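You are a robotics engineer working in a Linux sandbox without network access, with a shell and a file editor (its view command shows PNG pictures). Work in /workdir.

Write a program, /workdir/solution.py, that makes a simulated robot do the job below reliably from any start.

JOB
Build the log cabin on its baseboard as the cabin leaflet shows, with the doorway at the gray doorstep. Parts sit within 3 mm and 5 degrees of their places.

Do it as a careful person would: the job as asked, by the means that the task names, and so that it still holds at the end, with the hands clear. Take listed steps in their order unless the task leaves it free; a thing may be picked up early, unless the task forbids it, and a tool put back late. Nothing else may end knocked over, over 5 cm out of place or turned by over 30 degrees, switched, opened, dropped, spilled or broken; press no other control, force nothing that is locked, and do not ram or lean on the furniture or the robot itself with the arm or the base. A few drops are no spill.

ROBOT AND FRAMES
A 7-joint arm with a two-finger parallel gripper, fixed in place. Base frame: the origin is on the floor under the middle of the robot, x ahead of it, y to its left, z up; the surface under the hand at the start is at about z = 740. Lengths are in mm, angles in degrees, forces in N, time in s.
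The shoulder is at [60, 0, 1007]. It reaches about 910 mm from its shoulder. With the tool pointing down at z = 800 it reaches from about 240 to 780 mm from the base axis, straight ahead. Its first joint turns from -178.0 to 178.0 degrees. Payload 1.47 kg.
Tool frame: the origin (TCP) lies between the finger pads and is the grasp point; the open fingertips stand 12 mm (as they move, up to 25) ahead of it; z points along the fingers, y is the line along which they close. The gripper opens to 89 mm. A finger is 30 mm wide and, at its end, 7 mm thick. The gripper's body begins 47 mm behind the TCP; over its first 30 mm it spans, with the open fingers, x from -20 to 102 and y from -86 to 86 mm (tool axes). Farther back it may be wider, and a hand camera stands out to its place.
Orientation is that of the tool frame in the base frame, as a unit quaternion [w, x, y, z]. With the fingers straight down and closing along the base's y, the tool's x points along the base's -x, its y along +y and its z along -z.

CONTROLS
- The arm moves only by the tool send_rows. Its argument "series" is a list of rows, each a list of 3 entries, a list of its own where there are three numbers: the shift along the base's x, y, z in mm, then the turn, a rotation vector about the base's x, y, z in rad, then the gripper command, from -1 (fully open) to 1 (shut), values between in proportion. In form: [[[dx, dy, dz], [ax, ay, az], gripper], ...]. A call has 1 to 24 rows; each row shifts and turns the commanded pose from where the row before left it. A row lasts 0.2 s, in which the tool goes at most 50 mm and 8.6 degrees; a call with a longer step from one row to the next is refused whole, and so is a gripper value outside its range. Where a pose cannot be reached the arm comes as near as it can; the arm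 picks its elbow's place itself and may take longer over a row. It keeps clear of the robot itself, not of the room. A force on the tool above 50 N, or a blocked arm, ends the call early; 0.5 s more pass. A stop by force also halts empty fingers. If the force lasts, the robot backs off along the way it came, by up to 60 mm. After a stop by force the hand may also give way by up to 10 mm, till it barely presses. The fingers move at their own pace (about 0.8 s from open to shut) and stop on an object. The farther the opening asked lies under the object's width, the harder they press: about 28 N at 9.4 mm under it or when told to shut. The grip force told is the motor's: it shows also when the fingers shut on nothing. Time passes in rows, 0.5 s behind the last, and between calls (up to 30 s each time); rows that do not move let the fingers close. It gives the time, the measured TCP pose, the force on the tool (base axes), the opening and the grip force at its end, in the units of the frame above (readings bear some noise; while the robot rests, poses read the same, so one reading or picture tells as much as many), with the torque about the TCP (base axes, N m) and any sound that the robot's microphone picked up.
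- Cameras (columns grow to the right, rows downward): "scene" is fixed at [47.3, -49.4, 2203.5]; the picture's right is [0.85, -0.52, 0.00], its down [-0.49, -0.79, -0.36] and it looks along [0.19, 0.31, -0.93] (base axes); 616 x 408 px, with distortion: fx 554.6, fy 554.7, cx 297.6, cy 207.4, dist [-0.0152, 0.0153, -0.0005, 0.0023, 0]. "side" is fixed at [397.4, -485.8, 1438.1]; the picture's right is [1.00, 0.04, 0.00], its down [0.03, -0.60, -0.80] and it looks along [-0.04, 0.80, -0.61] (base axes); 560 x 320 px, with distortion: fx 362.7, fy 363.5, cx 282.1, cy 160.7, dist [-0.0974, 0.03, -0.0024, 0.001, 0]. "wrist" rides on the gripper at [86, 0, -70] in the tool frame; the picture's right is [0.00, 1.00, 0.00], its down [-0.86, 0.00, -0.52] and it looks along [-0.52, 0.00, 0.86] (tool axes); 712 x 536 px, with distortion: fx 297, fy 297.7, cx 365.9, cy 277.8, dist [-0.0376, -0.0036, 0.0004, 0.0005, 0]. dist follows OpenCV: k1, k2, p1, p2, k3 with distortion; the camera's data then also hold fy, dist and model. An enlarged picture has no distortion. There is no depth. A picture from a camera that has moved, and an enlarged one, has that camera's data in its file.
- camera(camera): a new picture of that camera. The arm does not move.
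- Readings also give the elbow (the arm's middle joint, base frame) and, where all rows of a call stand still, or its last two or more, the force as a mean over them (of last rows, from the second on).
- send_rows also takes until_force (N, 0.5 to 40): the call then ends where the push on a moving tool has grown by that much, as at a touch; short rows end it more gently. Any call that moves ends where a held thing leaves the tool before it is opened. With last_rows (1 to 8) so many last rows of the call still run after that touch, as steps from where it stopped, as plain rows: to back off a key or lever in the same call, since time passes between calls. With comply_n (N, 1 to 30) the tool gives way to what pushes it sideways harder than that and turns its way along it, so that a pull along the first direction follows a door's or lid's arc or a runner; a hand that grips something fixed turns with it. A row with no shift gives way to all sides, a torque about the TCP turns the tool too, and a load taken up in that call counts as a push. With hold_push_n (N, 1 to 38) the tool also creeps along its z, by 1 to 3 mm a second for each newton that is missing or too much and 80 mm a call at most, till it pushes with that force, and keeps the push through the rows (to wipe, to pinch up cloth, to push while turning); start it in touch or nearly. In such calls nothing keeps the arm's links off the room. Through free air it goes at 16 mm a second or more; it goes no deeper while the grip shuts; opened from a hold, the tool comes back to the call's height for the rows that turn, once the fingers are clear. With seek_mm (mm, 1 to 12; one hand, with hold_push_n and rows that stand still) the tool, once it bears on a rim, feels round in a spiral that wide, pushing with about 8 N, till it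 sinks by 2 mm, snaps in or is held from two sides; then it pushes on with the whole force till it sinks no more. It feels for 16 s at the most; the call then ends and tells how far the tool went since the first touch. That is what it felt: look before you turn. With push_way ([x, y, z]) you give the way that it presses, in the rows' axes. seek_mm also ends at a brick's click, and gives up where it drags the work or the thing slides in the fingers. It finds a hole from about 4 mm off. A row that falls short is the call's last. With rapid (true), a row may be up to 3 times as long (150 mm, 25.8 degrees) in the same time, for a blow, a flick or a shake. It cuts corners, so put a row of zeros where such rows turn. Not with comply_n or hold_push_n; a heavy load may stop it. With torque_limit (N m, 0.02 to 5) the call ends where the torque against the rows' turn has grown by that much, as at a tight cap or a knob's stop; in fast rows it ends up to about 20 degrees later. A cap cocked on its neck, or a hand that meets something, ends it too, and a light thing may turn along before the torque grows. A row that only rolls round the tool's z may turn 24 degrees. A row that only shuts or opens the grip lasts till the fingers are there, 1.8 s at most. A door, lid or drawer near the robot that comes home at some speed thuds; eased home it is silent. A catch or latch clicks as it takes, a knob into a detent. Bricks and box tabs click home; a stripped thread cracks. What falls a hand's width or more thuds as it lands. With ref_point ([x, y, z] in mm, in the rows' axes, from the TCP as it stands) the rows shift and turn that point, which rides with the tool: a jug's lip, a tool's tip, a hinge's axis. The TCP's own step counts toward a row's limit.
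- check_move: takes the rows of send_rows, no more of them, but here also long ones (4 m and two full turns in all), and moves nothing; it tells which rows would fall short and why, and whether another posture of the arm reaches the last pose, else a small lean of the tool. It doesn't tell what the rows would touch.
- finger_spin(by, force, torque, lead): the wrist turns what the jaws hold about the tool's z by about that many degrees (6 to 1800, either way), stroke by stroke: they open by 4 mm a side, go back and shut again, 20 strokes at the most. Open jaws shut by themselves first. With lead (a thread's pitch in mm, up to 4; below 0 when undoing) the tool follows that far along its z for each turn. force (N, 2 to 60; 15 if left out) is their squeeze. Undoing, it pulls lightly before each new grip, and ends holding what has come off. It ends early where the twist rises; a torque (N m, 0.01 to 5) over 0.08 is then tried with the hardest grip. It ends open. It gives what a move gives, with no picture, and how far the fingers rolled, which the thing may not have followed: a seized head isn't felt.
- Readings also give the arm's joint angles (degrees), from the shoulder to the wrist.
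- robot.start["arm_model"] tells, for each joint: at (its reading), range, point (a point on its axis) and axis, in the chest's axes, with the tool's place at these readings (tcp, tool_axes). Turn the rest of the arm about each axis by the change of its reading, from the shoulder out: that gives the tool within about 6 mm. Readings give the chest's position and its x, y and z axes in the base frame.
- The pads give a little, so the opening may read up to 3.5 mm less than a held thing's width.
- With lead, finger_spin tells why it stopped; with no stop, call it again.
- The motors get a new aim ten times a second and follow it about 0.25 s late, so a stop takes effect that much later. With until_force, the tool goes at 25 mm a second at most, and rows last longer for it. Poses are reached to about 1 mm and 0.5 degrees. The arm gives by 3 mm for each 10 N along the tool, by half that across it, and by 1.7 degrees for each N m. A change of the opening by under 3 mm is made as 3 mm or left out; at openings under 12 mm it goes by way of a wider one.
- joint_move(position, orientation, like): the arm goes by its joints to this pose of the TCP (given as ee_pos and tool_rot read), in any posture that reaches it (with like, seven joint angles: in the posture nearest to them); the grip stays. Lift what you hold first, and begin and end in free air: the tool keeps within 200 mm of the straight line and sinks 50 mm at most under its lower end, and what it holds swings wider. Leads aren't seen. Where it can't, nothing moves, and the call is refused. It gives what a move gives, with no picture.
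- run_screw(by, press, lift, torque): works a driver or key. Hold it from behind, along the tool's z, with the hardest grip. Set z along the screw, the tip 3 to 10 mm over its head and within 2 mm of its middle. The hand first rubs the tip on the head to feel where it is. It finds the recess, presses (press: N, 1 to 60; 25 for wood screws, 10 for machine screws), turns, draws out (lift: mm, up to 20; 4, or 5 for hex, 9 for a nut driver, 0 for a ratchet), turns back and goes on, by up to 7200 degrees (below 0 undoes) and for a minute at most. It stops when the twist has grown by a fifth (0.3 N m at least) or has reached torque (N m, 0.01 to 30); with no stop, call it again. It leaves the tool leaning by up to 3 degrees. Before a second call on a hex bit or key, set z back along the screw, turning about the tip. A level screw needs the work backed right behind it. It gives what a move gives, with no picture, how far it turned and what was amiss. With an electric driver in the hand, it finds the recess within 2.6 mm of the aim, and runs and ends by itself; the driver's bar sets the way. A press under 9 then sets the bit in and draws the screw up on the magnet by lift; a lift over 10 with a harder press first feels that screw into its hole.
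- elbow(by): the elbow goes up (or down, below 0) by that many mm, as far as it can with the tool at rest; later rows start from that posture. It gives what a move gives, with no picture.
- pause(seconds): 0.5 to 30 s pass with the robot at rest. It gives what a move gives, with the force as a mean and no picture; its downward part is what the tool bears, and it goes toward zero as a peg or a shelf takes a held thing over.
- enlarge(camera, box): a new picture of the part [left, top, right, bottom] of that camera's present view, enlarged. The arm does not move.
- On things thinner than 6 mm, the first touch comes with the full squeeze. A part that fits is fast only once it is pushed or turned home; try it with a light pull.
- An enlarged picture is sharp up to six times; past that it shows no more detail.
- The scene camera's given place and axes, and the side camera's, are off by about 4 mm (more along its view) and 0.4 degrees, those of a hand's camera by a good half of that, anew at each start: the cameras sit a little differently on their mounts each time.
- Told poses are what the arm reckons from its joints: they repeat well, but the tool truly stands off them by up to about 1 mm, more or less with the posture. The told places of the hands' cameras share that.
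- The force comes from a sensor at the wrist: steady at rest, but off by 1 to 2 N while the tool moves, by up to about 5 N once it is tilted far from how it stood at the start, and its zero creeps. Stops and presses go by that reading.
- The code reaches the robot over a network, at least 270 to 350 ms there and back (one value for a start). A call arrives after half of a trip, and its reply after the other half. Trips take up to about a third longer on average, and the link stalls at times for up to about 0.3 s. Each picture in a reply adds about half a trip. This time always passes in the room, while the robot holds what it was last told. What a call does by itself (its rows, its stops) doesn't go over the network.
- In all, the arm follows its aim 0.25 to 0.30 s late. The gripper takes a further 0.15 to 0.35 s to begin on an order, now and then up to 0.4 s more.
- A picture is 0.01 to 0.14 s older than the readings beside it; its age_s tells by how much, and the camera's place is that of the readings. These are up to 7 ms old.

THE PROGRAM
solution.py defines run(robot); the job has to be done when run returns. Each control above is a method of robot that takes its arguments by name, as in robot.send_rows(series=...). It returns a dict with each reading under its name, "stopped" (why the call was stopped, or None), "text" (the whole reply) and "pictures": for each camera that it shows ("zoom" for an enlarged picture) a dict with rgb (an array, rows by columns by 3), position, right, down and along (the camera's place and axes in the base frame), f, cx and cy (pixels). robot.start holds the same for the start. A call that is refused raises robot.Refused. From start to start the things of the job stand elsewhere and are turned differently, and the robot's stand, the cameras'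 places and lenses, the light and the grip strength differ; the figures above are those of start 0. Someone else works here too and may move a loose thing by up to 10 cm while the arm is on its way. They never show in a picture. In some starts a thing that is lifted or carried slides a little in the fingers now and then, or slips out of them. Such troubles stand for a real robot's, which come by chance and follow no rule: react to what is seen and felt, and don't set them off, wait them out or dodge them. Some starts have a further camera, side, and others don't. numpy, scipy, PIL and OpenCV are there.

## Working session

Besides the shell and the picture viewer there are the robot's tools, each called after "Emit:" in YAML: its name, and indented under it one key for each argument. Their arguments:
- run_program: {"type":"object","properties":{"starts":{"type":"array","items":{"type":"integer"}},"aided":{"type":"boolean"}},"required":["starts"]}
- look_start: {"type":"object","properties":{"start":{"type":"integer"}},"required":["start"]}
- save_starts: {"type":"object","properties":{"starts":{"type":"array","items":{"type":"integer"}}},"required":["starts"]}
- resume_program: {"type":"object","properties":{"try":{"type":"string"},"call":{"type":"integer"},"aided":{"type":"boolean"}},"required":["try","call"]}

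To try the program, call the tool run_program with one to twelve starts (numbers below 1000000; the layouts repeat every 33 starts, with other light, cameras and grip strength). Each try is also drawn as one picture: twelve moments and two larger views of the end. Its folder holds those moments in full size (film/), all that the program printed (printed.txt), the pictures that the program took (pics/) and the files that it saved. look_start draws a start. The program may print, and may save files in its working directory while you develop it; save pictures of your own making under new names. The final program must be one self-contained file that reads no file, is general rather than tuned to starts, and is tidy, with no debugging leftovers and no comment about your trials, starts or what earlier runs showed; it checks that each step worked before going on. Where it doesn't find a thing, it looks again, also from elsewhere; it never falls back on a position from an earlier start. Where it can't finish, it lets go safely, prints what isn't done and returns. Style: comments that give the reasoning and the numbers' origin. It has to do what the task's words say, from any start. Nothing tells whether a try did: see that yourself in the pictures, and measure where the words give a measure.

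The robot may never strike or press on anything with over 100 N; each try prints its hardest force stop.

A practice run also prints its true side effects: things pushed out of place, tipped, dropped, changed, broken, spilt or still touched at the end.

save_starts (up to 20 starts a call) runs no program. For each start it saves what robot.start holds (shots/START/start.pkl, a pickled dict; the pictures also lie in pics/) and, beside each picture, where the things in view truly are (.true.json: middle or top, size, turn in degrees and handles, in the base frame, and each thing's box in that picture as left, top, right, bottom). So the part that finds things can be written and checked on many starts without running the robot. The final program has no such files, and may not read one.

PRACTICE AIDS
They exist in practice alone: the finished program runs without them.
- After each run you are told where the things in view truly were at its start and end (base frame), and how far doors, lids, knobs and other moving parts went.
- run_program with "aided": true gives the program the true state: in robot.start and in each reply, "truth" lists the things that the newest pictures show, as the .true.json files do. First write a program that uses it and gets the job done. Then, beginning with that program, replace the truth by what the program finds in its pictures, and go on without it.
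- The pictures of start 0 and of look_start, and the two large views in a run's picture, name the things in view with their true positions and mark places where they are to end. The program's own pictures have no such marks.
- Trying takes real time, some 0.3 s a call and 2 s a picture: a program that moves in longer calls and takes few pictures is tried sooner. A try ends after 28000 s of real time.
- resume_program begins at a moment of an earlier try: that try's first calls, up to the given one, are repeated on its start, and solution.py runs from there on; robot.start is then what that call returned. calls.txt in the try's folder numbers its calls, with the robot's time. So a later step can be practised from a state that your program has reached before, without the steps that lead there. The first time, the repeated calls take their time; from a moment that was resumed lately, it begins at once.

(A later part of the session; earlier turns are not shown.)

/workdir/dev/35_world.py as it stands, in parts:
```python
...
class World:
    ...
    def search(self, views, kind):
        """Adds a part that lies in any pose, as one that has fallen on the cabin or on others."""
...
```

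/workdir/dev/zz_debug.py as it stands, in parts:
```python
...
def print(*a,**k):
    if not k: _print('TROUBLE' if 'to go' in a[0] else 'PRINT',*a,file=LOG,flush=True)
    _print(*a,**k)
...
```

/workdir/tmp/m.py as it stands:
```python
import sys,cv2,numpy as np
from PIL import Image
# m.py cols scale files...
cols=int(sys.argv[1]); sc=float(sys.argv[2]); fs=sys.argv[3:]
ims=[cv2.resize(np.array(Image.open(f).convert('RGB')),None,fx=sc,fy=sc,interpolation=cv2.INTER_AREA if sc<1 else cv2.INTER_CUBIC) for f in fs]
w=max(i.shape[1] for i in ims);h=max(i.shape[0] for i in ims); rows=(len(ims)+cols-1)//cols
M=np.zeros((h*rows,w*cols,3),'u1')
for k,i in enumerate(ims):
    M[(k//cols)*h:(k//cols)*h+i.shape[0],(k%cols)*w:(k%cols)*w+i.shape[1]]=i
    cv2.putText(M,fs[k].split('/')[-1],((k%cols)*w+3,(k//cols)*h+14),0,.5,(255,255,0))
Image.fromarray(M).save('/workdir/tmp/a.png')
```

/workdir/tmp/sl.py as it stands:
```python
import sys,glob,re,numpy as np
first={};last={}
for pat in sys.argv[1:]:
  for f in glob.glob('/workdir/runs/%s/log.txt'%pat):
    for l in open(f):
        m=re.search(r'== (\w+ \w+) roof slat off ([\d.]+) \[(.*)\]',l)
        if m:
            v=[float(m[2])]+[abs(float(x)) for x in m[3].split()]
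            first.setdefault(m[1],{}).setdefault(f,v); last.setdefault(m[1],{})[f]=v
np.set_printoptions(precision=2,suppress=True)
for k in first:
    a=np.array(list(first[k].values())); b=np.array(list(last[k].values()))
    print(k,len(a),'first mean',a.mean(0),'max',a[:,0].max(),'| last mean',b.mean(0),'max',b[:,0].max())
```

Emit:
run_program:
  starts: [148,149,150,151,152,153,154,155,156,157,158,159]

```text
start 148: the program ran to its end; ended at 1384 s after 806 calls; force stops 0; side effects: none; picture: runs/059_start148/film.png
truly, at the start (base frame, mm): cabin baseboard middle [354.0, 453.0, 755.0], turned -45.0 degrees; end wall log middle [-20.0, 593.0, 759.0], turned -72.0 degrees; end wall log middle [80.0, 507.0, 759.0], turned -45.0 degrees; doorway log middle [214.0, 563.0, 759.0], turned 125.0 degrees; doorway log middle [283.0, 658.0, 759.0], turned 45.0 degrees; long wall log middle [95.0, 682.0, 759.0], turned -45.0 degrees; end wall log middle [8.0, 642.0, 759.0], turned -45.0 degrees; end wall log middle [112.0, 539.0, 759.0], turned -45.0 degrees; doorway log middle [642.0, 98.0, 750.0], turned 52.0 degrees; doorway log middle [665.0, 193.0, 759.0], turned 105.0 degrees; long wall log middle [127.0, 714.0, 759.0], turned -45.0 degrees; end wall log middle [40.0, 674.0, 759.0], turned -45.0 degrees; end wall log middle [144.0, 571.0, 759.0], turned -45.0 degrees; long wall log middle [159.0, 746.0, 759.0], turned -45.0 degrees; long wall log middle [192.0, 806.0, 759.0], turned 113.0 degrees; cabin gable middle [414.0, 122.0, 766.0], turned -48.0 degrees
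truly, at the end (base frame, mm): cabin baseboard middle [353.0, 452.0, 755.0], turned -45.0 degrees; end wall log middle [413.0, 404.0, 790.0], turned -136.0 degrees; end wall log middle [305.0, 512.0, 771.0], turned -135.0 degrees; doorway log middle [291.0, 471.0, 780.0], turned -45.0 degrees; doorway log middle [372.0, 391.0, 800.0], turned 136.0 degrees; long wall log middle [385.0, 484.0, 780.0], turned -45.0 degrees; end wall log middle [305.0, 511.0, 809.0], turned -135.0 degrees; end wall log middle [412.0, 404.0, 771.0], turned -135.0 degrees; doorway log middle [372.0, 390.0, 780.0], turned 135.0 degrees; doorway log middle [292.0, 471.0, 800.0], turned -44.0 degrees; long wall log middle [386.0, 484.0, 800.0], turned -45.0 degrees; end wall log middle [413.0, 404.0, 809.0], turned -135.0 degrees; end wall log middle [305.0, 511.0, 790.0], turned -135.0 degrees; long wall log middle [386.0, 485.0, 819.0], turned -45.0 degrees; long wall log middle [332.0, 431.0, 819.0], turned 135.0 degrees; cabin gable middle [306.0, 512.0, 845.0], turned 45.0 degrees
The cabin is built; each part was seen in its seat.

start 149: the program ran to its end; ended at 1467 s after 850 calls; force stops 0; side effects: none; picture: runs/059_start149/film.png
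truly, at the start (base frame, mm): cabin baseboard middle [424.0, 373.0, 755.0], turned -54.0 degrees; end wall log middle [3.0, 512.0, 747.0], turned -44.0 degrees; end wall log middle [134.0, 431.0, 759.0], turned -81.0 degrees; doorway log middle [283.0, 516.0, 759.0], turned 45.0 degrees; doorway log middle [354.0, 587.0, 759.0], turned 45.0 degrees; long wall log middle [166.0, 612.0, 759.0], turned -45.0 degrees; end wall log middle [4.0, 618.0, 757.0], turned 150.0 degrees; end wall log middle [182.0, 468.0, 759.0], turned -45.0 degrees; doorway log middle [625.0, -46.0, 759.0], turned 170.0 degrees; doorway log middle [777.0, 101.0, 759.0], turned 43.0 degrees; long wall log middle [198.0, 643.0, 759.0], turned -45.0 degrees; end wall log middle [111.0, 603.0, 759.0], turned -45.0 degrees; end wall log middle [214.0, 500.0, 759.0], turned -45.0 degrees; long wall log middle [230.0, 675.0, 759.0], turned -45.0 degrees; long wall log middle [262.0, 707.0, 759.0], turned -45.0 degrees; cabin gable middle [670.0, 236.0, 775.0], turned -50.0 degrees
truly, at the end (base frame, mm): cabin baseboard middle [424.0, 373.0, 755.0], turned -54.0 degrees; end wall log middle [475.0, 316.0, 809.0], turned -144.0 degrees; end wall log middle [386.0, 439.0, 771.0], turned -144.0 degrees; doorway log middle [366.0, 402.0, 780.0], turned -54.0 degrees; doorway log middle [366.0, 401.0, 800.0], turned -55.0 degrees; long wall log middle [461.0, 400.0, 780.0], turned -54.0 degrees; end wall log middle [386.0, 439.0, 809.0], turned 36.0 degrees; end wall log middle [475.0, 316.0, 771.0], turned -144.0 degrees; doorway log middle [433.0, 308.0, 780.0], turned 125.0 degrees; doorway log middle [434.0, 308.0, 800.0], turned 126.0 degrees; long wall log middle [462.0, 399.0, 800.0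], turned -54.0 degrees; end wall log middle [475.0, 315.0, 790.0], turned -144.0 degrees; end wall log middle [387.0, 439.0, 790.0], turned -144.0 degrees; long wall log middle [462.0, 400.0, 819.0], turned -54.0 degrees; long wall log middle [400.0, 355.0, 819.0], turned -54.0 degrees; cabin gable middle [386.0, 439.0, 845.0], turned 36.0 degrees
With 8 parts to go: the long log isn't where it was seen.
With 8 parts to go: the long log isn't where it was seen.
The cabin is built; each part was seen in its seat.

start 150: the program ran to its end; ended at 1336 s after 753 calls; force stops 0; side effects: none; picture: runs/059_start150/film.png
truly, at the start (base frame, mm): cabin baseboard middle [496.0, 123.0, 755.0], turned -90.0 degrees; end wall log middle [319.0, 582.0, 757.0], turned -105.0 degrees; end wall log middle [324.0, 352.0, 759.0], turned -90.0 degrees; doorway log middle [473.0, 294.0, 759.0], turned 141.0 degrees; doorway log middle [574.0, 314.0, 759.0], turned 0.0 degrees; long wall log middle [459.0, 465.0, 759.0], turned -90.0 degrees; end wall log middle [369.0, 498.0, 759.0], turned -90.0 degrees; end wall log middle [369.0, 352.0, 759.0], turned -90.0 degrees; doorway log middle [294.0, -297.0, 759.0], turned -2.0 degrees; doorway log middle [398.0, -297.0, 759.0], turned -88.0 degrees; long wall log middle [504.0, 465.0, 759.0], turned -90.0 degrees; end wall log middle [439.0, 588.0, 750.0], turned 174.0 degrees; end wall log middle [414.0, 352.0, 759.0], turned -90.0 degrees; long wall log middle [549.0, 465.0, 759.0], turned -90.0 degrees; long wall log middle [594.0, 464.0, 759.0], turned -90.0 degrees; cabin gable middle [545.0, -128.0, 775.0], turned -90.0 degrees
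truly, at the end (base frame, mm): cabin baseboard middle [496.0, 123.0, 755.0], turned -90.0 degrees; end wall log middle [504.0, 200.0, 809.0], turned -180.0 degrees; end wall log middle [504.0, 199.0, 771.0], turned -180.0 degrees; doorway log middle [467.0, 180.0, 800.0], turned -90.0 degrees; doorway log middle [466.0, 67.0, 800.0], turned 90.0 degrees; long wall log middle [542.0, 123.0, 780.0], turned -90.0 degrees; end wall log middle [505.0, 48.0, 790.0], turned 180.0 degrees; end wall log middle [504.0, 48.0, 771.0], turned 180.0 degrees; doorway log middle [466.0, 181.0, 780.0], turned -89.0 degrees; doorway log middle [467.0, 66.0, 780.0], turned 90.0 degrees; long wall log middle [542.0, 124.0, 800.0], turned -90.0 degrees; end wall log middle [504.0, 48.0, 809.0], turned 180.0 degrees; end wall log middle [505.0, 199.0, 790.0], turned -180.0 degrees; long wall log middle [542.0, 124.0, 819.0], turned -90.0 degrees; long wall log middle [466.0, 123.0, 819.0], turned -90.0 degrees; cabin gable middle [504.0, 200.0, 845.0], turned 0.0 degrees
The cabin is built; each part was seen in its seat.

start 151: the program ran to its end; ended at 1580 s after 877 calls; force stops 0; side effects: none; picture: runs/059_start151/film.png
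truly, at the start (base frame, mm): cabin baseboard middle [330.0, 495.0, 755.0], turned -43.0 degrees; end wall log middle [-59.0, 646.0, 759.0], turned -45.0 degrees; end wall log middle [45.0, 542.0, 759.0], turned -45.0 degrees; doorway log middle [187.0, 612.0, 759.0], turned -168.0 degrees; doorway log middle [247.0, 693.0, 759.0], turned 45.0 degrees; long wall log middle [60.0, 718.0, 759.0], turned -45.0 degrees; end wall log middle [-97.0, 730.0, 750.0], turned 44.0 degrees; end wall log middle [76.0, 574.0, 759.0], turned -45.0 degrees; doorway log middle [526.0, 82.0, 759.0], turned 26.0 degrees; doorway log middle [601.0, 128.0, 756.0], turned 160.0 degrees; long wall log middle [92.0, 750.0, 759.0], turned -45.0 degrees; end wall log middle [5.0, 709.0, 759.0], turned -45.0 degrees; end wall log middle [108.0, 606.0, 759.0], turned -45.0 degrees; long wall log middle [124.0, 781.0, 759.0], turned -45.0 degrees; long wall log middle [156.0, 813.0, 759.0], turned -45.0 degrees; cabin gable middle [537.0, 360.0, 775.0], turned -44.0 degrees
truly, at the end (base frame, mm): cabin baseboard middle [330.0, 495.0, 755.0], turned -43.0 degrees; end wall log middle [391.0, 449.0, 790.0], turned -132.0 degrees; end wall log middle [280.0, 552.0, 771.0], turned -133.0 degrees; doorway log middle [267.0, 512.0, 800.0], turned -42.0 degrees; doorway log middle [351.0, 434.0, 800.0], turned 137.0 degrees; long wall log middle [361.0, 529.0, 780.0], turned -43.0 degrees; end wall log middle [391.0, 449.0, 809.0], turned -132.0 degrees; end wall log middle [391.0, 449.0, 771.0], turned -133.0 degrees; doorway log middle [267.0, 512.0, 780.0], turned -42.0 degrees; doorway log middle [352.0, 433.0, 780.0], turned 138.0 degrees; long wall log middle [360.0, 529.0, 800.0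], turned -43.0 degrees; end wall log middle [279.0, 553.0, 809.0], turned -132.0 degrees; end wall log middle [279.0, 552.0, 790.0], turned -132.0 degrees; long wall log middle [361.0, 529.0, 819.0], turned -43.0 degrees; long wall log middle [310.0, 473.0, 819.0], turned 137.0 degrees; cabin gable middle [279.0, 552.0, 845.0], turned 47.0 degrees
With 19 parts to go: stopped in row 6: the force on the tool changed by as much as was asked; the commanded pose now lies on the row's line, as far along as the tool got.
With 9 parts to go: the right end log of course 5 doesn't go in.
The cabin is built; each part was seen in its seat.

start 152: the program ran to its end; ended at 1478 s after 852 calls; force stops 0; side effects: none; picture: runs/059_start152/film.png
truly, at the start (base frame, mm): cabin baseboard middle [320.0, 480.0, 755.0], turned -43.0 degrees; end wall log middle [-59.0, 646.0, 759.0], turned -45.0 degrees; end wall log middle [45.0, 542.0, 759.0], turned -45.0 degrees; doorway log middle [188.0, 606.0, 759.0], turned 67.0 degrees; doorway log middle [260.0, 694.0, 759.0], turned 107.0 degrees; long wall log middle [60.0, 718.0, 759.0], turned -45.0 degrees; end wall log middle [-27.0, 677.0, 759.0], turned -45.0 degrees; end wall log middle [76.0, 574.0, 759.0], turned -45.0 degrees; doorway log middle [493.0, 91.0, 759.0], turned 26.0 degrees; doorway log middle [567.0, 113.0, 759.0], turned -54.0 degrees; long wall log middle [92.0, 750.0, 759.0], turned -45.0 degrees; end wall log middle [-51.0, 761.0, 758.0], turned 136.0 degrees; end wall log middle [81.0, 619.0, 759.0], turned -50.0 degrees; long wall log middle [124.0, 781.0, 759.0], turned -45.0 degrees; long wall log middle [156.0, 813.0, 759.0], turned -45.0 degrees; cabin gable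 middle [576.0, 361.0, 775.0], turned 137.0 degrees
truly, at the end (base frame, mm): cabin baseboard middle [320.0, 480.0, 755.0], turned -43.0 degrees; end wall log middle [382.0, 435.0, 790.0], turned -133.0 degrees; end wall log middle [270.0, 538.0, 771.0], turned -133.0 degrees; doorway log middle [258.0, 497.0, 800.0], turned -42.0 degrees; doorway log middle [342.0, 420.0, 800.0], turned 138.0 degrees; long wall log middle [351.0, 514.0, 780.0], turned -43.0 degrees; end wall log middle [269.0, 538.0, 809.0], turned -132.0 degrees; end wall log middle [382.0, 435.0, 771.0], turned -133.0 degrees; doorway log middle [257.0, 497.0, 780.0], turned -43.0 degrees; doorway log middle [342.0, 420.0, 780.0], turned 137.0 degrees; long wall log middle [351.0, 514.0, 800.0], turned -43.0 degrees; end wall log middle [381.0, 435.0, 809.0], turned 48.0 degrees; end wall log middle [270.0, 538.0, 790.0], turned -132.0 degrees; long wall log middle [351.0, 514.0, 819.0], turned -43.0 degrees; long wall log middle [299.0, 458.0, 819.0], turned 137.0 degrees; cabin gable middle [269.0, 537.0, 845.0], turned -133.0 degrees
With 19 parts to go: stopped in row 9: the force on the tool changed by as much as was asked; the commanded pose now lies on the row's line, as far along as the tool got.
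The cabin is built; each part was seen in its seat.

start 153: the program ran to its end; ended at 1409 s after 770 calls; force stops 0; side effects: none; picture: runs/059_start153/film.png
truly, at the start (base frame, mm): cabin baseboard middle [484.0, 168.0, 755.0], turned -88.0 degrees; end wall log middle [320.0, 576.0, 759.0], turned 84.0 degrees; end wall log middle [313.0, 398.0, 759.0], turned -89.0 degrees; doorway log middle [463.0, 363.0, 759.0], turned 1.0 degrees; doorway log middle [554.0, 345.0, 759.0], turned 7.0 degrees; long wall log middle [446.0, 513.0, 759.0], turned -89.0 degrees; end wall log middle [356.0, 545.0, 759.0], turned -89.0 degrees; end wall log middle [358.0, 399.0, 759.0], turned -89.0 degrees; doorway log middle [297.0, -230.0, 759.0], turned -2.0 degrees; doorway log middle [430.0, -263.0, 759.0], turned -37.0 degrees; long wall log middle [491.0, 513.0, 759.0], turned -89.0 degrees; end wall log middle [401.0, 545.0, 759.0], turned -89.0 degrees; end wall log middle [403.0, 399.0, 759.0], turned -89.0 degrees; long wall log middle [536.0, 514.0, 759.0], turned -89.0 degrees; long wall log middle [581.0, 515.0, 759.0], turned -89.0 degrees; cabin gable middle [523.0, -126.0, 775.0], turned -93.0 degrees
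truly, at the end (base frame, mm): cabin baseboard middle [484.0, 168.0, 755.0], turned -88.0 degrees; end wall log middle [490.0, 245.0, 809.0], turned 2.0 degrees; end wall log middle [489.0, 245.0, 771.0], turned -178.0 degrees; doorway log middle [452.0, 224.0, 800.0], turned -88.0 degrees; doorway log middle [456.0, 110.0, 800.0], turned 93.0 degrees; long wall log middle [530.0, 170.0, 780.0], turned -88.0 degrees; end wall log middle [495.0, 93.0, 790.0], turned -178.0 degrees; end wall log middle [495.0, 93.0, 771.0], turned -178.0 degrees; doorway log middle [452.0, 224.0, 780.0], turned -88.0 degrees; doorway log middle [457.0, 111.0, 780.0], turned 92.0 degrees; long wall log middle [530.0, 170.0, 800.0], turned -88.0 degrees; end wall log middle [495.0, 93.0, 809.0], turned -178.0 degrees; end wall log middle [490.0, 245.0, 790.0], turned -178.0 degrees; long wall log middle [530.0, 170.0, 819.0], turned -88.0 degrees; long wall log middle [454.0, 167.0, 819.0], turned -88.0 degrees; cabin gable middle [489.0, 244.0, 845.0], turned 2.0 degrees
The cabin is built; each part was seen in its seat.

start 154: the program ran to its end; ended at 1739 s after 981 calls; force stops 0; side effects: none; picture: runs/059_start154/film.png
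truly, at the start (base frame, mm): cabin baseboard middle [424.0, -43.0, 755.0], turned -95.0 degrees; end wall log middle [255.0, 419.0, 759.0], turned -118.0 degrees; end wall log middle [241.0, 207.0, 759.0], turned 115.0 degrees; doorway log middle [410.0, 163.0, 759.0], turned 0.0 degrees; doorway log middle [512.0, 133.0, 759.0], turned 18.0 degrees; long wall log middle [396.0, 314.0, 759.0], turned -90.0 degrees; end wall log middle [306.0, 347.0, 759.0], turned -90.0 degrees; end wall log middle [305.0, 201.0, 759.0], turned -90.0 degrees; doorway log middle [308.0, -503.0, 747.0], turned 172.0 degrees; doorway log middle [416.0, -497.0, 755.0], turned 29.0 degrees; long wall log middle [441.0, 313.0, 759.0], turned -90.0 degrees; end wall log middle [351.0, 347.0, 759.0], turned -90.0 degrees; end wall log middle [350.0, 201.0, 759.0], turned -90.0 degrees; long wall log middle [486.0, 313.0, 759.0], turned -90.0 degrees; long wall log middle [531.0, 312.0, 759.0], turned -90.0 degrees; cabin gable middle [480.0, -288.0, 775.0], turned -89.0 degrees
truly, at the end (base frame, mm): cabin baseboard middle [424.0, -43.0, 755.0], turned -95.0 degrees; end wall log middle [426.0, -119.0, 809.0], turned 175.0 degrees; end wall log middle [439.0, 32.0, 771.0], turned -5.0 degrees; doorway log middle [399.0, 17.0, 780.0], turned -95.0 degrees; doorway log middle [389.0, -97.0, 780.0], turned 85.0 degrees; long wall log middle [470.0, -47.0, 780.0], turned -95.0 degrees; end wall log middle [425.0, -119.0, 790.0], turned 175.0 degrees; end wall log middle [426.0, -119.0, 771.0], turned 175.0 degrees; doorway log middle [389.0, -97.0, 800.0], turned 85.0 degrees; doorway log middle [399.0, 16.0, 800.0], turned -95.0 degrees; long wall log middle [393.0, -40.0, 819.0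], turned 85.0 degrees; end wall log middle [438.0, 32.0, 809.0], turned 175.0 degrees; end wall log middle [439.0, 32.0, 790.0], turned 175.0 degrees; long wall log middle [470.0, -47.0, 800.0], turned -95.0 degrees; long wall log middle [470.0, -46.0, 819.0], turned -95.0 degrees; cabin gable middle [438.0, 33.0, 845.0], turned -5.0 degrees
With 13 parts to go: stopped in row 6: the held thing left the tool; the commanded pose is now the measured one.
With 12 parts to go: the doorway log isn't where it was seen.
With 1 parts to go: something is in the way of the upper front roof slat.
The cabin is built; each part was seen in its seat.

start 155: the program ran to its end; ended at 1587 s after 870 calls; force stops 0; side effects: none; picture: runs/059_start155/film.png
truly, at the start (base frame, mm): cabin baseboard middle [402.0, 107.0, 755.0], turned -93.0 degrees; end wall log middle [274.0, 481.0, 759.0], turned -90.0 degrees; end wall log middle [223.0, 354.0, 750.0], turned 74.0 degrees; doorway log middle [423.0, 284.0, 759.0], turned 40.0 degrees; doorway log middle [523.0, 297.0, 759.0], turned 0.0 degrees; long wall log middle [409.0, 447.0, 759.0], turned -90.0 degrees; end wall log middle [319.0, 481.0, 759.0], turned -90.0 degrees; end wall log middle [318.0, 335.0, 759.0], turned -90.0 degrees; doorway log middle [355.0, -336.0, 759.0], turned 23.0 degrees; doorway log middle [440.0, -331.0, 759.0], turned -99.0 degrees; long wall log middle [454.0, 447.0, 759.0], turned -90.0 degrees; end wall log middle [364.0, 481.0, 759.0], turned -90.0 degrees; end wall log middle [363.0, 335.0, 759.0], turned -90.0 degrees; long wall log middle [499.0, 447.0, 759.0], turned -90.0 degrees; long wall log middle [544.0, 447.0, 759.0], turned -90.0 degrees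; cabin gable middle [485.0, -136.0, 775.0], turned -87.0 degrees
truly, at the end (base frame, mm): cabin baseboard middle [402.0, 107.0, 755.0], turned -93.0 degrees; end wall log middle [413.0, 183.0, 790.0], turned 178.0 degrees; end wall log middle [407.0, 31.0, 809.0], turned -2.0 degrees; doorway log middle [369.0, 52.0, 780.0], turned 87.0 degrees; doorway log middle [369.0, 51.0, 800.0], turned 88.0 degrees; long wall log middle [447.0, 105.0, 780.0], turned -93.0 degrees; end wall log middle [406.0, 31.0, 790.0], turned 177.0 degrees; end wall log middle [414.0, 183.0, 771.0], turned 177.0 degrees; doorway log middle [375.0, 166.0, 780.0], turned -92.0 degrees; doorway log middle [375.0, 165.0, 800.0], turned -93.0 degrees; long wall log middle [448.0, 105.0, 800.0], turned -93.0 degrees; end wall log middle [414.0, 182.0, 809.0], turned 177.0 degrees; end wall log middle [407.0, 31.0, 771.0], turned 177.0 degrees; long wall log middle [448.0, 105.0, 819.0], turned -93.0 degrees; long wall log middle [372.0, 108.0, 819.0], turned -93.0 degrees; cabin gable middle [413.0, 182.0, 845.0], turned -2.0 degrees
With 20 parts to go: the end log isn't where it was seen.
The cabin is built; each part was seen in its seat.

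start 156: the program ran to its end; ended at 1326 s after 781 calls; force stops 0; side effects: none; picture: runs/059_start156/film.png
truly, at the start (base frame, mm): cabin baseboard middle [402.0, 109.0, 755.0], turned -89.0 degrees; end wall log middle [270.0, 470.0, 759.0], turned -102.0 degrees; end wall log middle [241.0, 333.0, 759.0], turned 84.0 degrees; doorway log middle [415.0, 315.0, 759.0], turned 0.0 degrees; doorway log middle [514.0, 292.0, 759.0], turned 53.0 degrees; long wall log middle [400.0, 465.0, 759.0], turned -90.0 degrees; end wall log middle [310.0, 498.0, 759.0], turned -90.0 degrees; end wall log middle [310.0, 352.0, 759.0], turned -90.0 degrees; doorway log middle [245.0, -355.0, 747.0], turned 137.0 degrees; doorway log middle [402.0, -293.0, 759.0], turned 0.0 degrees; long wall log middle [445.0, 465.0, 759.0], turned -90.0 degrees; end wall log middle [355.0, 498.0, 759.0], turned -90.0 degrees; end wall log middle [355.0, 352.0, 759.0], turned -90.0 degrees; long wall log middle [490.0, 465.0, 759.0], turned -90.0 degrees; long wall log middle [519.0, 471.0, 759.0], turned -90.0 degrees; cabin gable middle [505.0, -111.0, 775.0], turned 81.0 degrees
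truly, at the end (base frame, mm): cabin baseboard middle [402.0, 109.0, 755.0], turned -89.0 degrees; end wall log middle [411.0, 33.0, 790.0], turned -179.0 degrees; end wall log middle [408.0, 185.0, 771.0], turned 1.0 degrees; doorway log middle [373.0, 51.0, 780.0], turned 91.0 degrees; doorway log middle [371.0, 166.0, 800.0], turned -89.0 degrees; long wall log middle [448.0, 109.0, 780.0], turned -89.0 degrees; end wall log middle [409.0, 185.0, 809.0], turned -179.0 degrees; end wall log middle [412.0, 33.0, 771.0], turned -179.0 degrees; doorway log middle [373.0, 51.0, 800.0], turned 91.0 degrees; doorway log middle [371.0, 165.0, 780.0], turned -89.0 degrees; long wall log middle [448.0, 110.0, 800.0], turned -89.0 degrees; end wall log middle [411.0, 33.0, 809.0], turned -179.0 degrees; end wall log middle [408.0, 185.0, 790.0], turned -179.0 degrees; long wall log middle [448.0, 110.0, 819.0], turned -89.0 degrees; long wall log middle [372.0, 108.0, 819.0], turned -89.0 degrees; cabin gable middle [408.0, 186.0, 845.0], turned -179.0 degrees
The cabin is built; each part was seen in its seat.

start 157: the program ran to its end; ended at 1429 s after 784 calls; force stops 0; side effects: none; picture: runs/059_start157/film.png
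truly, at the start (base frame, mm): cabin baseboard middle [408.0, 432.0, 755.0], turned -46.0 degrees; end wall log middle [12.0, 555.0, 759.0], turned -44.0 degrees; end wall log middle [94.0, 446.0, 759.0], turned 175.0 degrees; doorway log middle [272.0, 559.0, 759.0], turned -47.0 degrees; doorway log middle [317.0, 610.0, 759.0], turned 46.0 degrees; long wall log middle [129.0, 630.0, 759.0], turned -44.0 degrees; end wall log middle [43.0, 587.0, 759.0], turned -44.0 degrees; end wall log middle [149.0, 487.0, 759.0], turned -44.0 degrees; doorway log middle [566.0, -25.0, 758.0], turned -119.0 degrees; doorway log middle [628.0, 50.0, 759.0], turned 28.0 degrees; long wall log middle [152.0, 674.0, 759.0], turned -43.0 degrees; end wall log middle [74.0, 620.0, 759.0], turned -44.0 degrees; end wall log middle [180.0, 519.0, 759.0], turned -44.0 degrees; long wall log middle [191.0, 695.0, 759.0], turned -44.0 degrees; long wall log middle [222.0, 728.0, 759.0], turned -44.0 degrees; cabin gable middle [668.0, 304.0, 775.0], turned 123.0 degrees
truly, at the end (base frame, mm): cabin baseboard middle [408.0, 432.0, 755.0], turned -46.0 degrees; end wall log middle [467.0, 383.0, 790.0], turned -136.0 degrees; end wall log middle [362.0, 492.0, 771.0], turned 44.0 degrees; doorway log middle [348.0, 453.0, 800.0], turned -46.0 degrees; doorway log middle [426.0, 370.0, 800.0], turned 133.0 degrees; long wall log middle [442.0, 464.0, 780.0], turned -46.0 degrees; end wall log middle [362.0, 492.0, 809.0], turned -136.0 degrees; end wall log middle [467.0, 383.0, 771.0], turned -136.0 degrees; doorway log middle [347.0, 452.0, 780.0], turned -46.0 degrees; doorway log middle [427.0, 370.0, 780.0], turned 134.0 degrees; long wall log middle [442.0, 464.0, 800.0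], turned -46.0 degrees; end wall log middle [467.0, 383.0, 809.0], turned -136.0 degrees; end wall log middle [362.0, 492.0, 790.0], turned -136.0 degrees; long wall log middle [442.0, 463.0, 819.0], turned -46.0 degrees; long wall log middle [387.0, 411.0, 819.0], turned -46.0 degrees; cabin gable middle [361.0, 491.0, 845.0], turned -136.0 degrees
The cabin is built; each part was seen in its seat.

start 158: the program ran to its end; ended at 1308 s after 781 calls; force stops 0; side effects: none; picture: runs/059_start158/film.png
truly, at the start (base frame, mm): cabin baseboard middle [460.0, 119.0, 755.0], turned -93.0 degrees; end wall log middle [324.0, 535.0, 759.0], turned -86.0 degrees; end wall log middle [315.0, 352.0, 759.0], turned -90.0 degrees; doorway log middle [465.0, 315.0, 759.0], turned 0.0 degrees; doorway log middle [560.0, 305.0, 759.0], turned -57.0 degrees; long wall log middle [450.0, 465.0, 759.0], turned -90.0 degrees; end wall log middle [360.0, 498.0, 759.0], turned -90.0 degrees; end wall log middle [360.0, 352.0, 759.0], turned -90.0 degrees; doorway log middle [288.0, -296.0, 759.0], turned 6.0 degrees; doorway log middle [381.0, -347.0, 754.0], turned 129.0 degrees; long wall log middle [495.0, 465.0, 759.0], turned -90.0 degrees; end wall log middle [405.0, 498.0, 759.0], turned -90.0 degrees; end wall log middle [405.0, 352.0, 759.0], turned -90.0 degrees; long wall log middle [540.0, 465.0, 759.0], turned -90.0 degrees; long wall log middle [585.0, 465.0, 759.0], turned -90.0 degrees; cabin gable middle [528.0, -184.0, 775.0], turned -94.0 degrees
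truly, at the end (base frame, mm): cabin baseboard middle [460.0, 119.0, 755.0], turned -93.0 degrees; end wall log middle [472.0, 194.0, 809.0], turned 177.0 degrees; end wall log middle [472.0, 195.0, 771.0], turned 177.0 degrees; doorway log middle [433.0, 178.0, 800.0], turned -93.0 degrees; doorway log middle [427.0, 63.0, 800.0], turned 87.0 degrees; long wall log middle [505.0, 117.0, 780.0], turned -93.0 degrees; end wall log middle [464.0, 43.0, 790.0], turned 177.0 degrees; end wall log middle [464.0, 42.0, 771.0], turned 177.0 degrees; doorway log middle [433.0, 178.0, 780.0], turned -93.0 degrees; doorway log middle [426.0, 63.0, 780.0], turned 87.0 degrees; long wall log middle [505.0, 116.0, 800.0], turned -93.0 degrees; end wall log middle [464.0, 43.0, 809.0], turned 177.0 degrees; end wall log middle [472.0, 194.0, 790.0], turned 177.0 degrees; long wall log middle [506.0, 116.0, 819.0], turned -93.0 degrees; long wall log middle [430.0, 120.0, 819.0], turned -93.0 degrees; cabin gable middle [471.0, 194.0, 845.0], turned -3.0 degrees
With 19 parts to go: the fingers shut to 0 mm on the end log.
The cabin is built; each part was seen in its seat.

start 159: the program ran to its end; ended at 1376 s after 786 calls; force stops 0; side effects: none; picture: runs/059_start159/film.png
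truly, at the start (base frame, mm): cabin baseboard middle [382.0, 472.0, 755.0], turned -38.0 degrees; end wall log middle [-23.0, 610.0, 759.0], turned -45.0 degrees; end wall log middle [80.0, 507.0, 759.0], turned -45.0 degrees; doorway log middle [215.0, 574.0, 759.0], turned 152.0 degrees; doorway log middle [283.0, 658.0, 759.0], turned 45.0 degrees; long wall log middle [95.0, 682.0, 759.0], turned -45.0 degrees; end wall log middle [8.0, 642.0, 759.0], turned -45.0 degrees; end wall log middle [142.0, 500.0, 759.0], turned 134.0 degrees; doorway log middle [514.0, -3.0, 747.0], turned 128.0 degrees; doorway log middle [627.0, 95.0, 759.0], turned -120.0 degrees; long wall log middle [127.0, 714.0, 759.0], turned -45.0 degrees; end wall log middle [40.0, 674.0, 759.0], turned -45.0 degrees; end wall log middle [144.0, 571.0, 759.0], turned -45.0 degrees; long wall log middle [159.0, 746.0, 759.0], turned -45.0 degrees; long wall log middle [191.0, 778.0, 759.0], turned -45.0 degrees; cabin gable middle [579.0, 317.0, 775.0], turned -41.0 degrees
truly, at the end (base frame, mm): cabin baseboard middle [382.0, 472.0, 755.0], turned -38.0 degrees; end wall log middle [447.0, 431.0, 790.0], turned -128.0 degrees; end wall log middle [447.0, 432.0, 771.0], turned -128.0 degrees; doorway log middle [409.0, 413.0, 780.0], turned 142.0 degrees; doorway log middle [318.0, 483.0, 800.0], turned -37.0 degrees; long wall log middle [410.0, 508.0, 780.0], turned -38.0 degrees; end wall log middle [327.0, 525.0, 809.0], turned -127.0 degrees; end wall log middle [327.0, 525.0, 771.0], turned 53.0 degrees; doorway log middle [409.0, 413.0, 800.0], turned 142.0 degrees; doorway log middle [319.0, 483.0, 780.0], turned -38.0 degrees; long wall log middle [410.0, 508.0, 800.0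], turned -37.0 degrees; end wall log middle [447.0, 432.0, 809.0], turned -128.0 degrees; end wall log middle [327.0, 525.0, 790.0], turned -127.0 degrees; long wall log middle [410.0, 508.0, 819.0], turned -38.0 degrees; long wall log middle [364.0, 448.0, 819.0], turned 142.0 degrees; cabin gable middle [326.0, 524.0, 845.0], turned 53.0 degrees
The cabin is built; each part was seen in its seat.
```

```bash
cd /workdir; python3 tmp/sl.py "059_*" | tail -20; echo; grep -n -B8 -A22 "something is in the way" runs/059_start154/log.txt | cut -c1-190; echo; grep -n -B22 -A14 "doesn't go in" runs/059_start151/log.txt | cut -c1-190; fs=""; for d in runs/059_start*; do fs="$fs $(ls $d/pics/*_zoom.png | sort -t/ -k4 -n | tail -1)"; done; python3 tmp/m.py 4 0.5 $fs
```

```text
lower back 12 first mean [0.41 0.82 0.61 0.35 1.38 0.17 0.25] max 0.63 | last mean [0.45 0.72 0.88 0.42 1.61 0.13 0.18] max 0.86
lower front 12 first mean [0.3  0.39 0.42 0.33 1.37 0.12 0.2 ] max 0.39 | last mean [0.39 0.45 0.42 0.31 1.57 0.14 0.14] max 0.89
upper back 12 first mean [0.4  0.38 0.69 0.48 1.51 0.15 0.21] max 0.58 | last mean [0.44 0.37 0.79 0.58 1.75 0.13 0.2 ] max 0.67
upper front 12 first mean [0.44 0.74 0.58 0.29 1.83 0.14 0.22] max 0.66 | last mean [0.42 0.73 0.59 0.33 1.7  0.18 0.18] max 0.66

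155-   h -0.0 False
156-866 == upper back roof slat off 0.47 [-0.2  1.4 -0.1  1.6 -0.1 -0.2] m 0.70 t 1548
157-866 fetch upper front roof slat
158-873  examine slat [ 427.5 -304.9  759.6] yaw 91.0 pitch 0.0 roll -0.0 m 0.53
159-883  pick slat [ 427.1 -305.4  759.6] yaw 91.2 pitch 0.0 roll -0.0 m 0.73 hold [-12.   0.  21.] lean 0 open 52.6 -> 33.2
160-887  line_up dhold [0.07, -0.03, 0.68, -0.01, -1.26, 0.09] m 0.73 dbase [-0.21, -0.14, -0.04] m 0.77
161-   ! 889 send_rows stopped in row 6: the held thing left the tool; the commanded pose is now the measured one [0.1, 0.0, -0.7]
162-   SLIP at [401.1 -52.6 905.1] t 1587.7 since grip 14.3 opening 0.0
163:TROUBLE With 1 parts to go: something is in the way of the upper front roof slat.
164-890  stock: missing {'slat': 1} surplus {}
165-942  stock done: missing {} surplus {} ['slat [414.4 -43.2 863.8] yaw 85.1 pitch -0.1 roll 148.5 m 0.65']
166-942 fetch upper front roof slat
167-948  examine slat [414.5 -43.7 863.8] yaw 85.1 pitch 0.2 roll 148.4 m 0.74
168-954 == upper front roof slat off 0.51 [ 1.3  0.6  0.4  2.   0.2 -0. ] m 0.72 t 1702
169-954 fetch nothing
170-961 == lower back roof slat off 0.19 [ 0.3  0.5 -0.1  0.9  0.   0.1] m 0.72 t 1711
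171-967 == lower front roof slat off 0.14 [ 0.4  0.  -0.1  0.6  0.3 -0.1] m 0.77 t 1719
172-973 == upper back roof slat off 0.37 [-0.5  1.   0.1  1.7 -0.   0.1] m 0.68 t 1727
173-980 == upper front roof slat off 0.51 [ 1.4  0.5  0.4  1.9  0.2 -0. ] m 0.73 t 1737
174-PRINT The cabin is built; each part was seen in its seat.
175-END

69-425 == right doorway log of course 4 off 0.22 [-0.1  0.4  0.5 -0.   0.3 -0. ] m 0.76 t 758
70-425 fetch left end log of course 5
71-433  examine end [  5.4 709.5 759.1] yaw 135.0 pitch 0.0 roll -0.0 m 0.73
72-442  pick end [  5.5 709.1 759.1] yaw 134.6 pitch 0.0 roll -0.0 m 0.69 hold [ 0.   0.  17.7] lean 0 open 26.4 -> 14.5
73-445  line_up dhold [-0.02, 0.15, 0.15, -0.01, 0.14, -0.04] m 0.63 dbase [0.31, -0.52, 0.03] m 0.60
74-   h 0.4 True
75-459 == left end log of course 5 off 0.45 [-1.2  0.5  0.4 -0.  -0.  -0.1] m 0.77 t 817
76-459 fetch right end log of course 5
77-467  examine end [-96.4 730.5 750.1] yaw 44.1 pitch 0.0 roll -0.0 m 0.76
78-476  pick end [-96.  730.8 750.1] yaw 44.0 pitch 0.0 roll -0.0 m 0.78 hold [-2.  -0.  30.5] lean 20 open 26.4 -> 14.5
79-479  line_up dhold [-0.8, 0.06, -0.24, 0.03, 0.73, -0.18] m 0.72 dbase [-0.18, -0.35, 0.02] m 0.67
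80-   h -1.3 False
81-487  line_up dhold [-0.09, 0.13, -0.1, 0.0, 0.45, -0.01] m 0.72 dbase [-0.32, 0.21, -0.02] m 0.69
82-   h -1.6 False
83-494  line_up dhold [-0.13, 0.07, 0.05, 0.0, 0.19, 0.03] m 0.72 dbase [-0.16, -0.03, -0.02] m 0.69
84-   h -1.7 False
85-501  line_up dhold [-0.04, -0.01, -0.11, 0.01, 0.31, 0.01] m 0.72 dbase [0.04, -0.01, -0.01] m 0.74
86-   h -1.1 False
87-508  line_up dhold [-0.05, -0.0, 0.17, 0.0, 0.01, 0.03] m 0.72 dbase [0.12, -0.03, -0.05] m 0.64
88-   h 4.3 True
89-516  line_up dhold [-0.02, -0.0, -0.1, 0.01, 0.39, -0.01] m 0.72 dbase [-0.0, -0.05, 0.01] m 0.76
90-   h -1.6 False
91:TROUBLE With 9 parts to go: the right end log of course 5 doesn't go in.
92-530  put end [216.3 442.6 749. ] yaw -44.9 pitch 0.3 roll -0.1 m 0.72
93-530 fetch right end log of course 5
94-536  examine end [216.6 443.3 750.1] yaw 135.0 pitch -0.0 roll -0.0 m 0.59
95-546  pick end [216.1 443.  750.1] yaw 134.7 pitch -0.0 roll -0.0 m 0.66 hold [ 0.   0.  17.7] lean 0 open 26.4 -> 14.5
96-550  line_up dhold [0.26, 0.1, 0.07, 0.01, 0.46, 0.11] m 0.63 dbase [0.08, -0.26, -0.0] m 0.56
97-   h 0.4 True
98-564 == right end log of course 5 off 0.58 [-1.6 -0.1  0.8  0.1 -0.1 -0.2] m 0.78 t 1017
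99-564 fetch back long log of course 6
100-571  examine long [124.3 781.6 759.1] yaw 135.0 pitch 0.0 roll 0.0 m 0.64
101-580  pick long [125.5 780.4 759.1] yaw 135.0 pitch -0.0 roll 0.0 m 0.57 hold [-24.2   0.   31.5] lean 20 open 26.4 -> 14.5
102-583  line_up dhold [-1.04, 0.04, -0.3, -0.01, 0.42, -0.01] m 0.62 dbase [-0.8, -0.0, -0.03] m 0.63
103-   h 2.5 True
104-590  line_up dhold [-0.27, 0.09, -0.58, 0.0, 1.56, 0.04] m 0.60 dbase [0.64, -0.1, -0.01] m 0.69
105-   h 0.7 True
```

View /workdir/tmp/a.png

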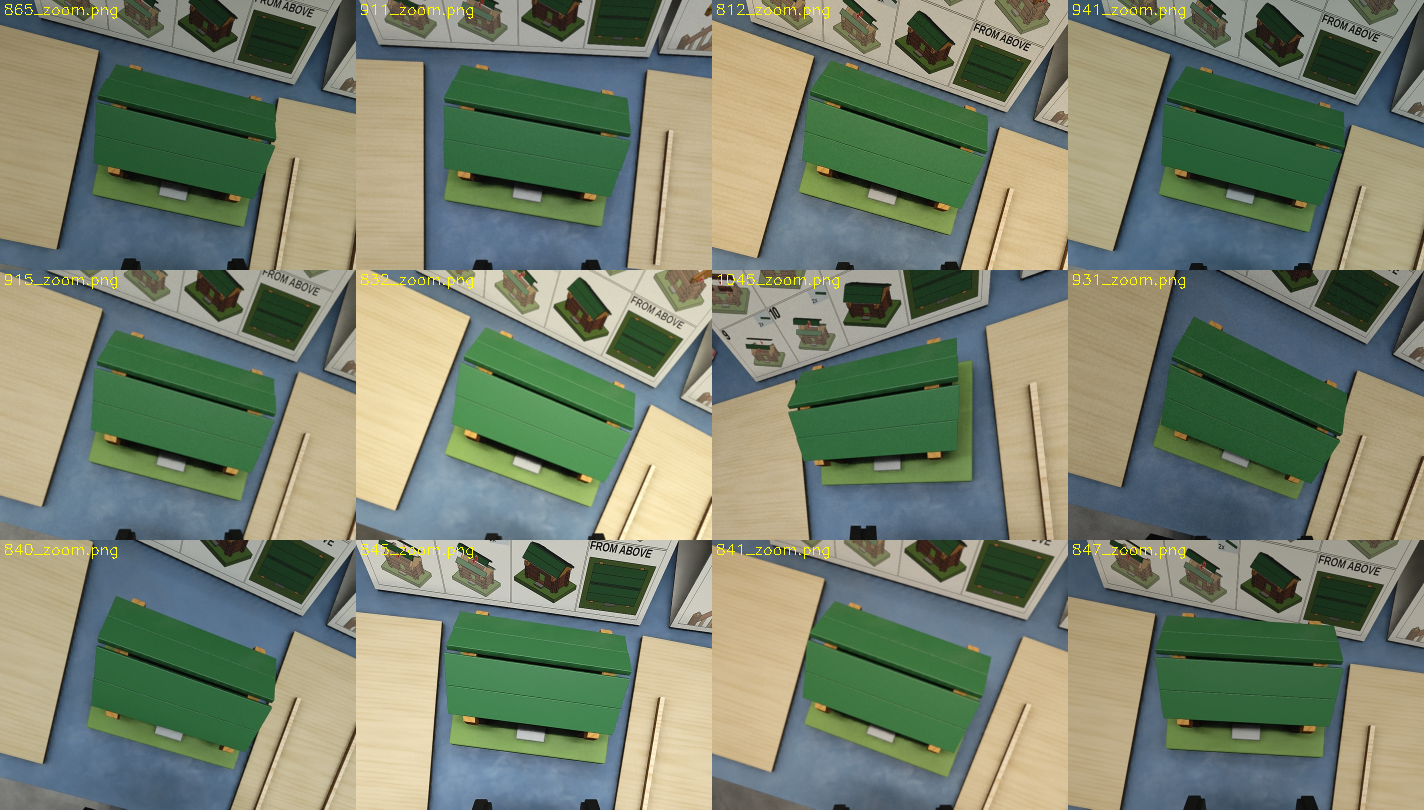

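```bash
cd /workdir; ls runs/059_start151 | grep -v -E "^o0|^s0|^k0"; grep -E "slat off 0\.[6-9]|slat off [1-9]" runs/059_*/log.txt | cut -c1-150; echo; grep -E "off (0\.[7-9]|[1-9])" runs/059_*/log.txt | grep -v slat | cut -c1-150; cat > tmp/t8.py <<'E'
import glob,re,collections,numpy as np
H=collections.defaultdict(list)
for f in sorted(glob.glob('/workdir/runs/05*_start*/log.txt')):
    kind=None
    for l in open(f):
        m=re.search(r' pick (\w+) .* lean (\d+)',l)
        if m: kind=m[1]; lean=int(m[2])
        m=re.match(r'   h (\S+) (\w+)',l)
        if m and kind!='slat': H[m[2],lean>5].append((float(m[1]),f[-16:-8]))
for k,v in H.items():
    a=np.array([x[0] for x in v]); print(k,len(a),np.percentile(a,[0,1,5,50,95,99,100]).round(1))
    if k[0]=='False': print(v)
E
python3 tmp/t8.py
```

```text
calls.txt
film
film.png
log.txt
pics
printed.txt
solution.py
runs/059_start148/log.txt:674 == lower back roof slat off 0.63 [1.9 0.2 0.4 1.6 0.1 0.5] m 0.72 t 1164
runs/059_start148/log.txt:786 == lower back roof slat off 0.86 [-1.2 -1.4  0.6  4.3 -0.2 -0.1] m 0.72 t 1357
runs/059_start149/log.txt:822 == upper front roof slat off 0.66 [ 1.5  1.3 -0.1  2.2  0.1  0.3] m 0.71 t 1428
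runs/059_start149/log.txt:843 == upper back roof slat off 0.67 [-0.1 -1.4  1.4  2.3  0.2  0.3] m 0.64 t 1457
runs/059_start149/log.txt:849 == upper front roof slat off 0.66 [1.5 1.3 0.2 2.  0.1 0.3] m 0.71 t 1465
runs/059_start150/log.txt:739 == lower front roof slat off 0.89 [-0.9 -0.3  1.   4.4 -0.3 -0.3] m 0.76 t 1316
runs/059_start152/log.txt:832 == lower back roof slat off 0.61 [ 1.4 -1.   0.5  1.2  0.1  0.2] m 0.78 t 1450

('True', False) 1163 [-1.  -0.5 -0.2  0.3  5.5  6.4 10.1]
('True', True) 165 [-1.1 -0.8 -0.4  0.5  5.   6.5  7.3]
('False', False) 2 [-0.9 -0.9 -0.9 -0.8 -0.8 -0.8 -0.8]
[(-0.9, 'start104'), (-0.8, 'start147')]
('False', True) 9 [-1.7 -1.7 -1.7 -1.1 -0.3 -0.3 -0.3]
[(-0.5, 'start130'), (-0.3, 'start130'), (-1.3, 'start151'), (-1.6, 'start151'), (-1.7, 'start151'), (-1.1, 'start151'), (-1.6, 'start151'), (-0.3, 'start152'), (-1.1, 'start159')]
```

```bash
cd /workdir; grep -E "slat" runs/059_start148/log.txt | grep == | cut -c1-130; grep -E "slat" runs/059_start150/log.txt | grep == | cut -c1-130; ls runs/059_start148/o07[89]*.jpg runs/059_start150/o07[34]*.jpg; python3 tmp/m.py 2 1.0 $(ls runs/059_start148/o07[78]*.jpg | tail -2) $(ls runs/059_start150/o073*.jpg | tail -2)
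```

```text
674 == lower back roof slat off 0.63 [1.9 0.2 0.4 1.6 0.1 0.5] m 0.72 t 1164
688 == lower back roof slat off 0.42 [-1.1 -0.6 -0.2  1.3 -0.   0.1] m 0.73 t 1190
718 == lower front roof slat off 0.29 [-0.1  0.2 -0.4  1.4  0.  -0.3] m 0.77 t 1242
748 == upper back roof slat off 0.22 [ 0.1 -0.6 -0.1  1.  -0.4 -0.1] m 0.69 t 1294
780 == upper front roof slat off 0.29 [ 0.5 -0.2  0.1 -1.3  0.1 -0.5] m 0.68 t 1349
786 == lower back roof slat off 0.86 [-1.2 -1.4  0.6  4.3 -0.2 -0.1] m 0.72 t 1357
793 == lower front roof slat off 0.51 [-0.4 -0.2 -0.6  2.5  0.  -0.3] m 0.79 t 1366
799 == upper back roof slat off 0.42 [-0.3 -1.  -0.5  2.1 -0.2 -0.2] m 0.66 t 1374
805 == upper front roof slat off 0.27 [ 0.6 -0.2  0.2 -1.3  0.1 -0.5] m 0.71 t 1382
629 == lower back roof slat off 0.30 [ 0.3  0.8  0.1  1.4 -0.3 -0.3] m 0.78 t 1126
662 == lower front roof slat off 0.24 [-0.5 -0.5 -0.1  1.1 -0.3 -0.3] m 0.75 t 1184
694 == upper back roof slat off 0.58 [ 1.1  1.2  0.4  2.  -0.2 -0.1] m 0.76 t 1241
725 == upper front roof slat off 0.49 [-1.1 -0.1  0.9 -1.9 -0.1 -0.2] m 0.70 t 1296
732 == lower back roof slat off 0.37 [ 0.7  0.8 -0.1  1.8 -0.3 -0.2] m 0.78 t 1306
739 == lower front roof slat off 0.89 [-0.9 -0.3  1.   4.4 -0.3 -0.3] m 0.76 t 1316
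745 == upper back roof slat off 0.52 [ 1.3  0.8  0.4  1.  -0.2  0.1] m 0.69 t 1324
752 == upper front roof slat off 0.54 [-1.1  0.2  1.1 -1.2 -0.2 -0.1] m 0.70 t 1334
runs/059_start148/o0780.jpg
runs/059_start148/o0783.jpg
runs/059_start148/o0786.jpg
runs/059_start148/o0789.jpg
runs/059_start148/o0793.jpg
runs/059_start148/o0796.jpg
runs/059_start148/o0799.jpg
runs/059_start150/o0732.jpg
runs/059_start150/o0735.jpg
runs/059_start150/o0739.jpg
runs/059_start150/o0742.jpg
runs/059_start150/o0745.jpg
runs/059_start150/o0748.jpg
```

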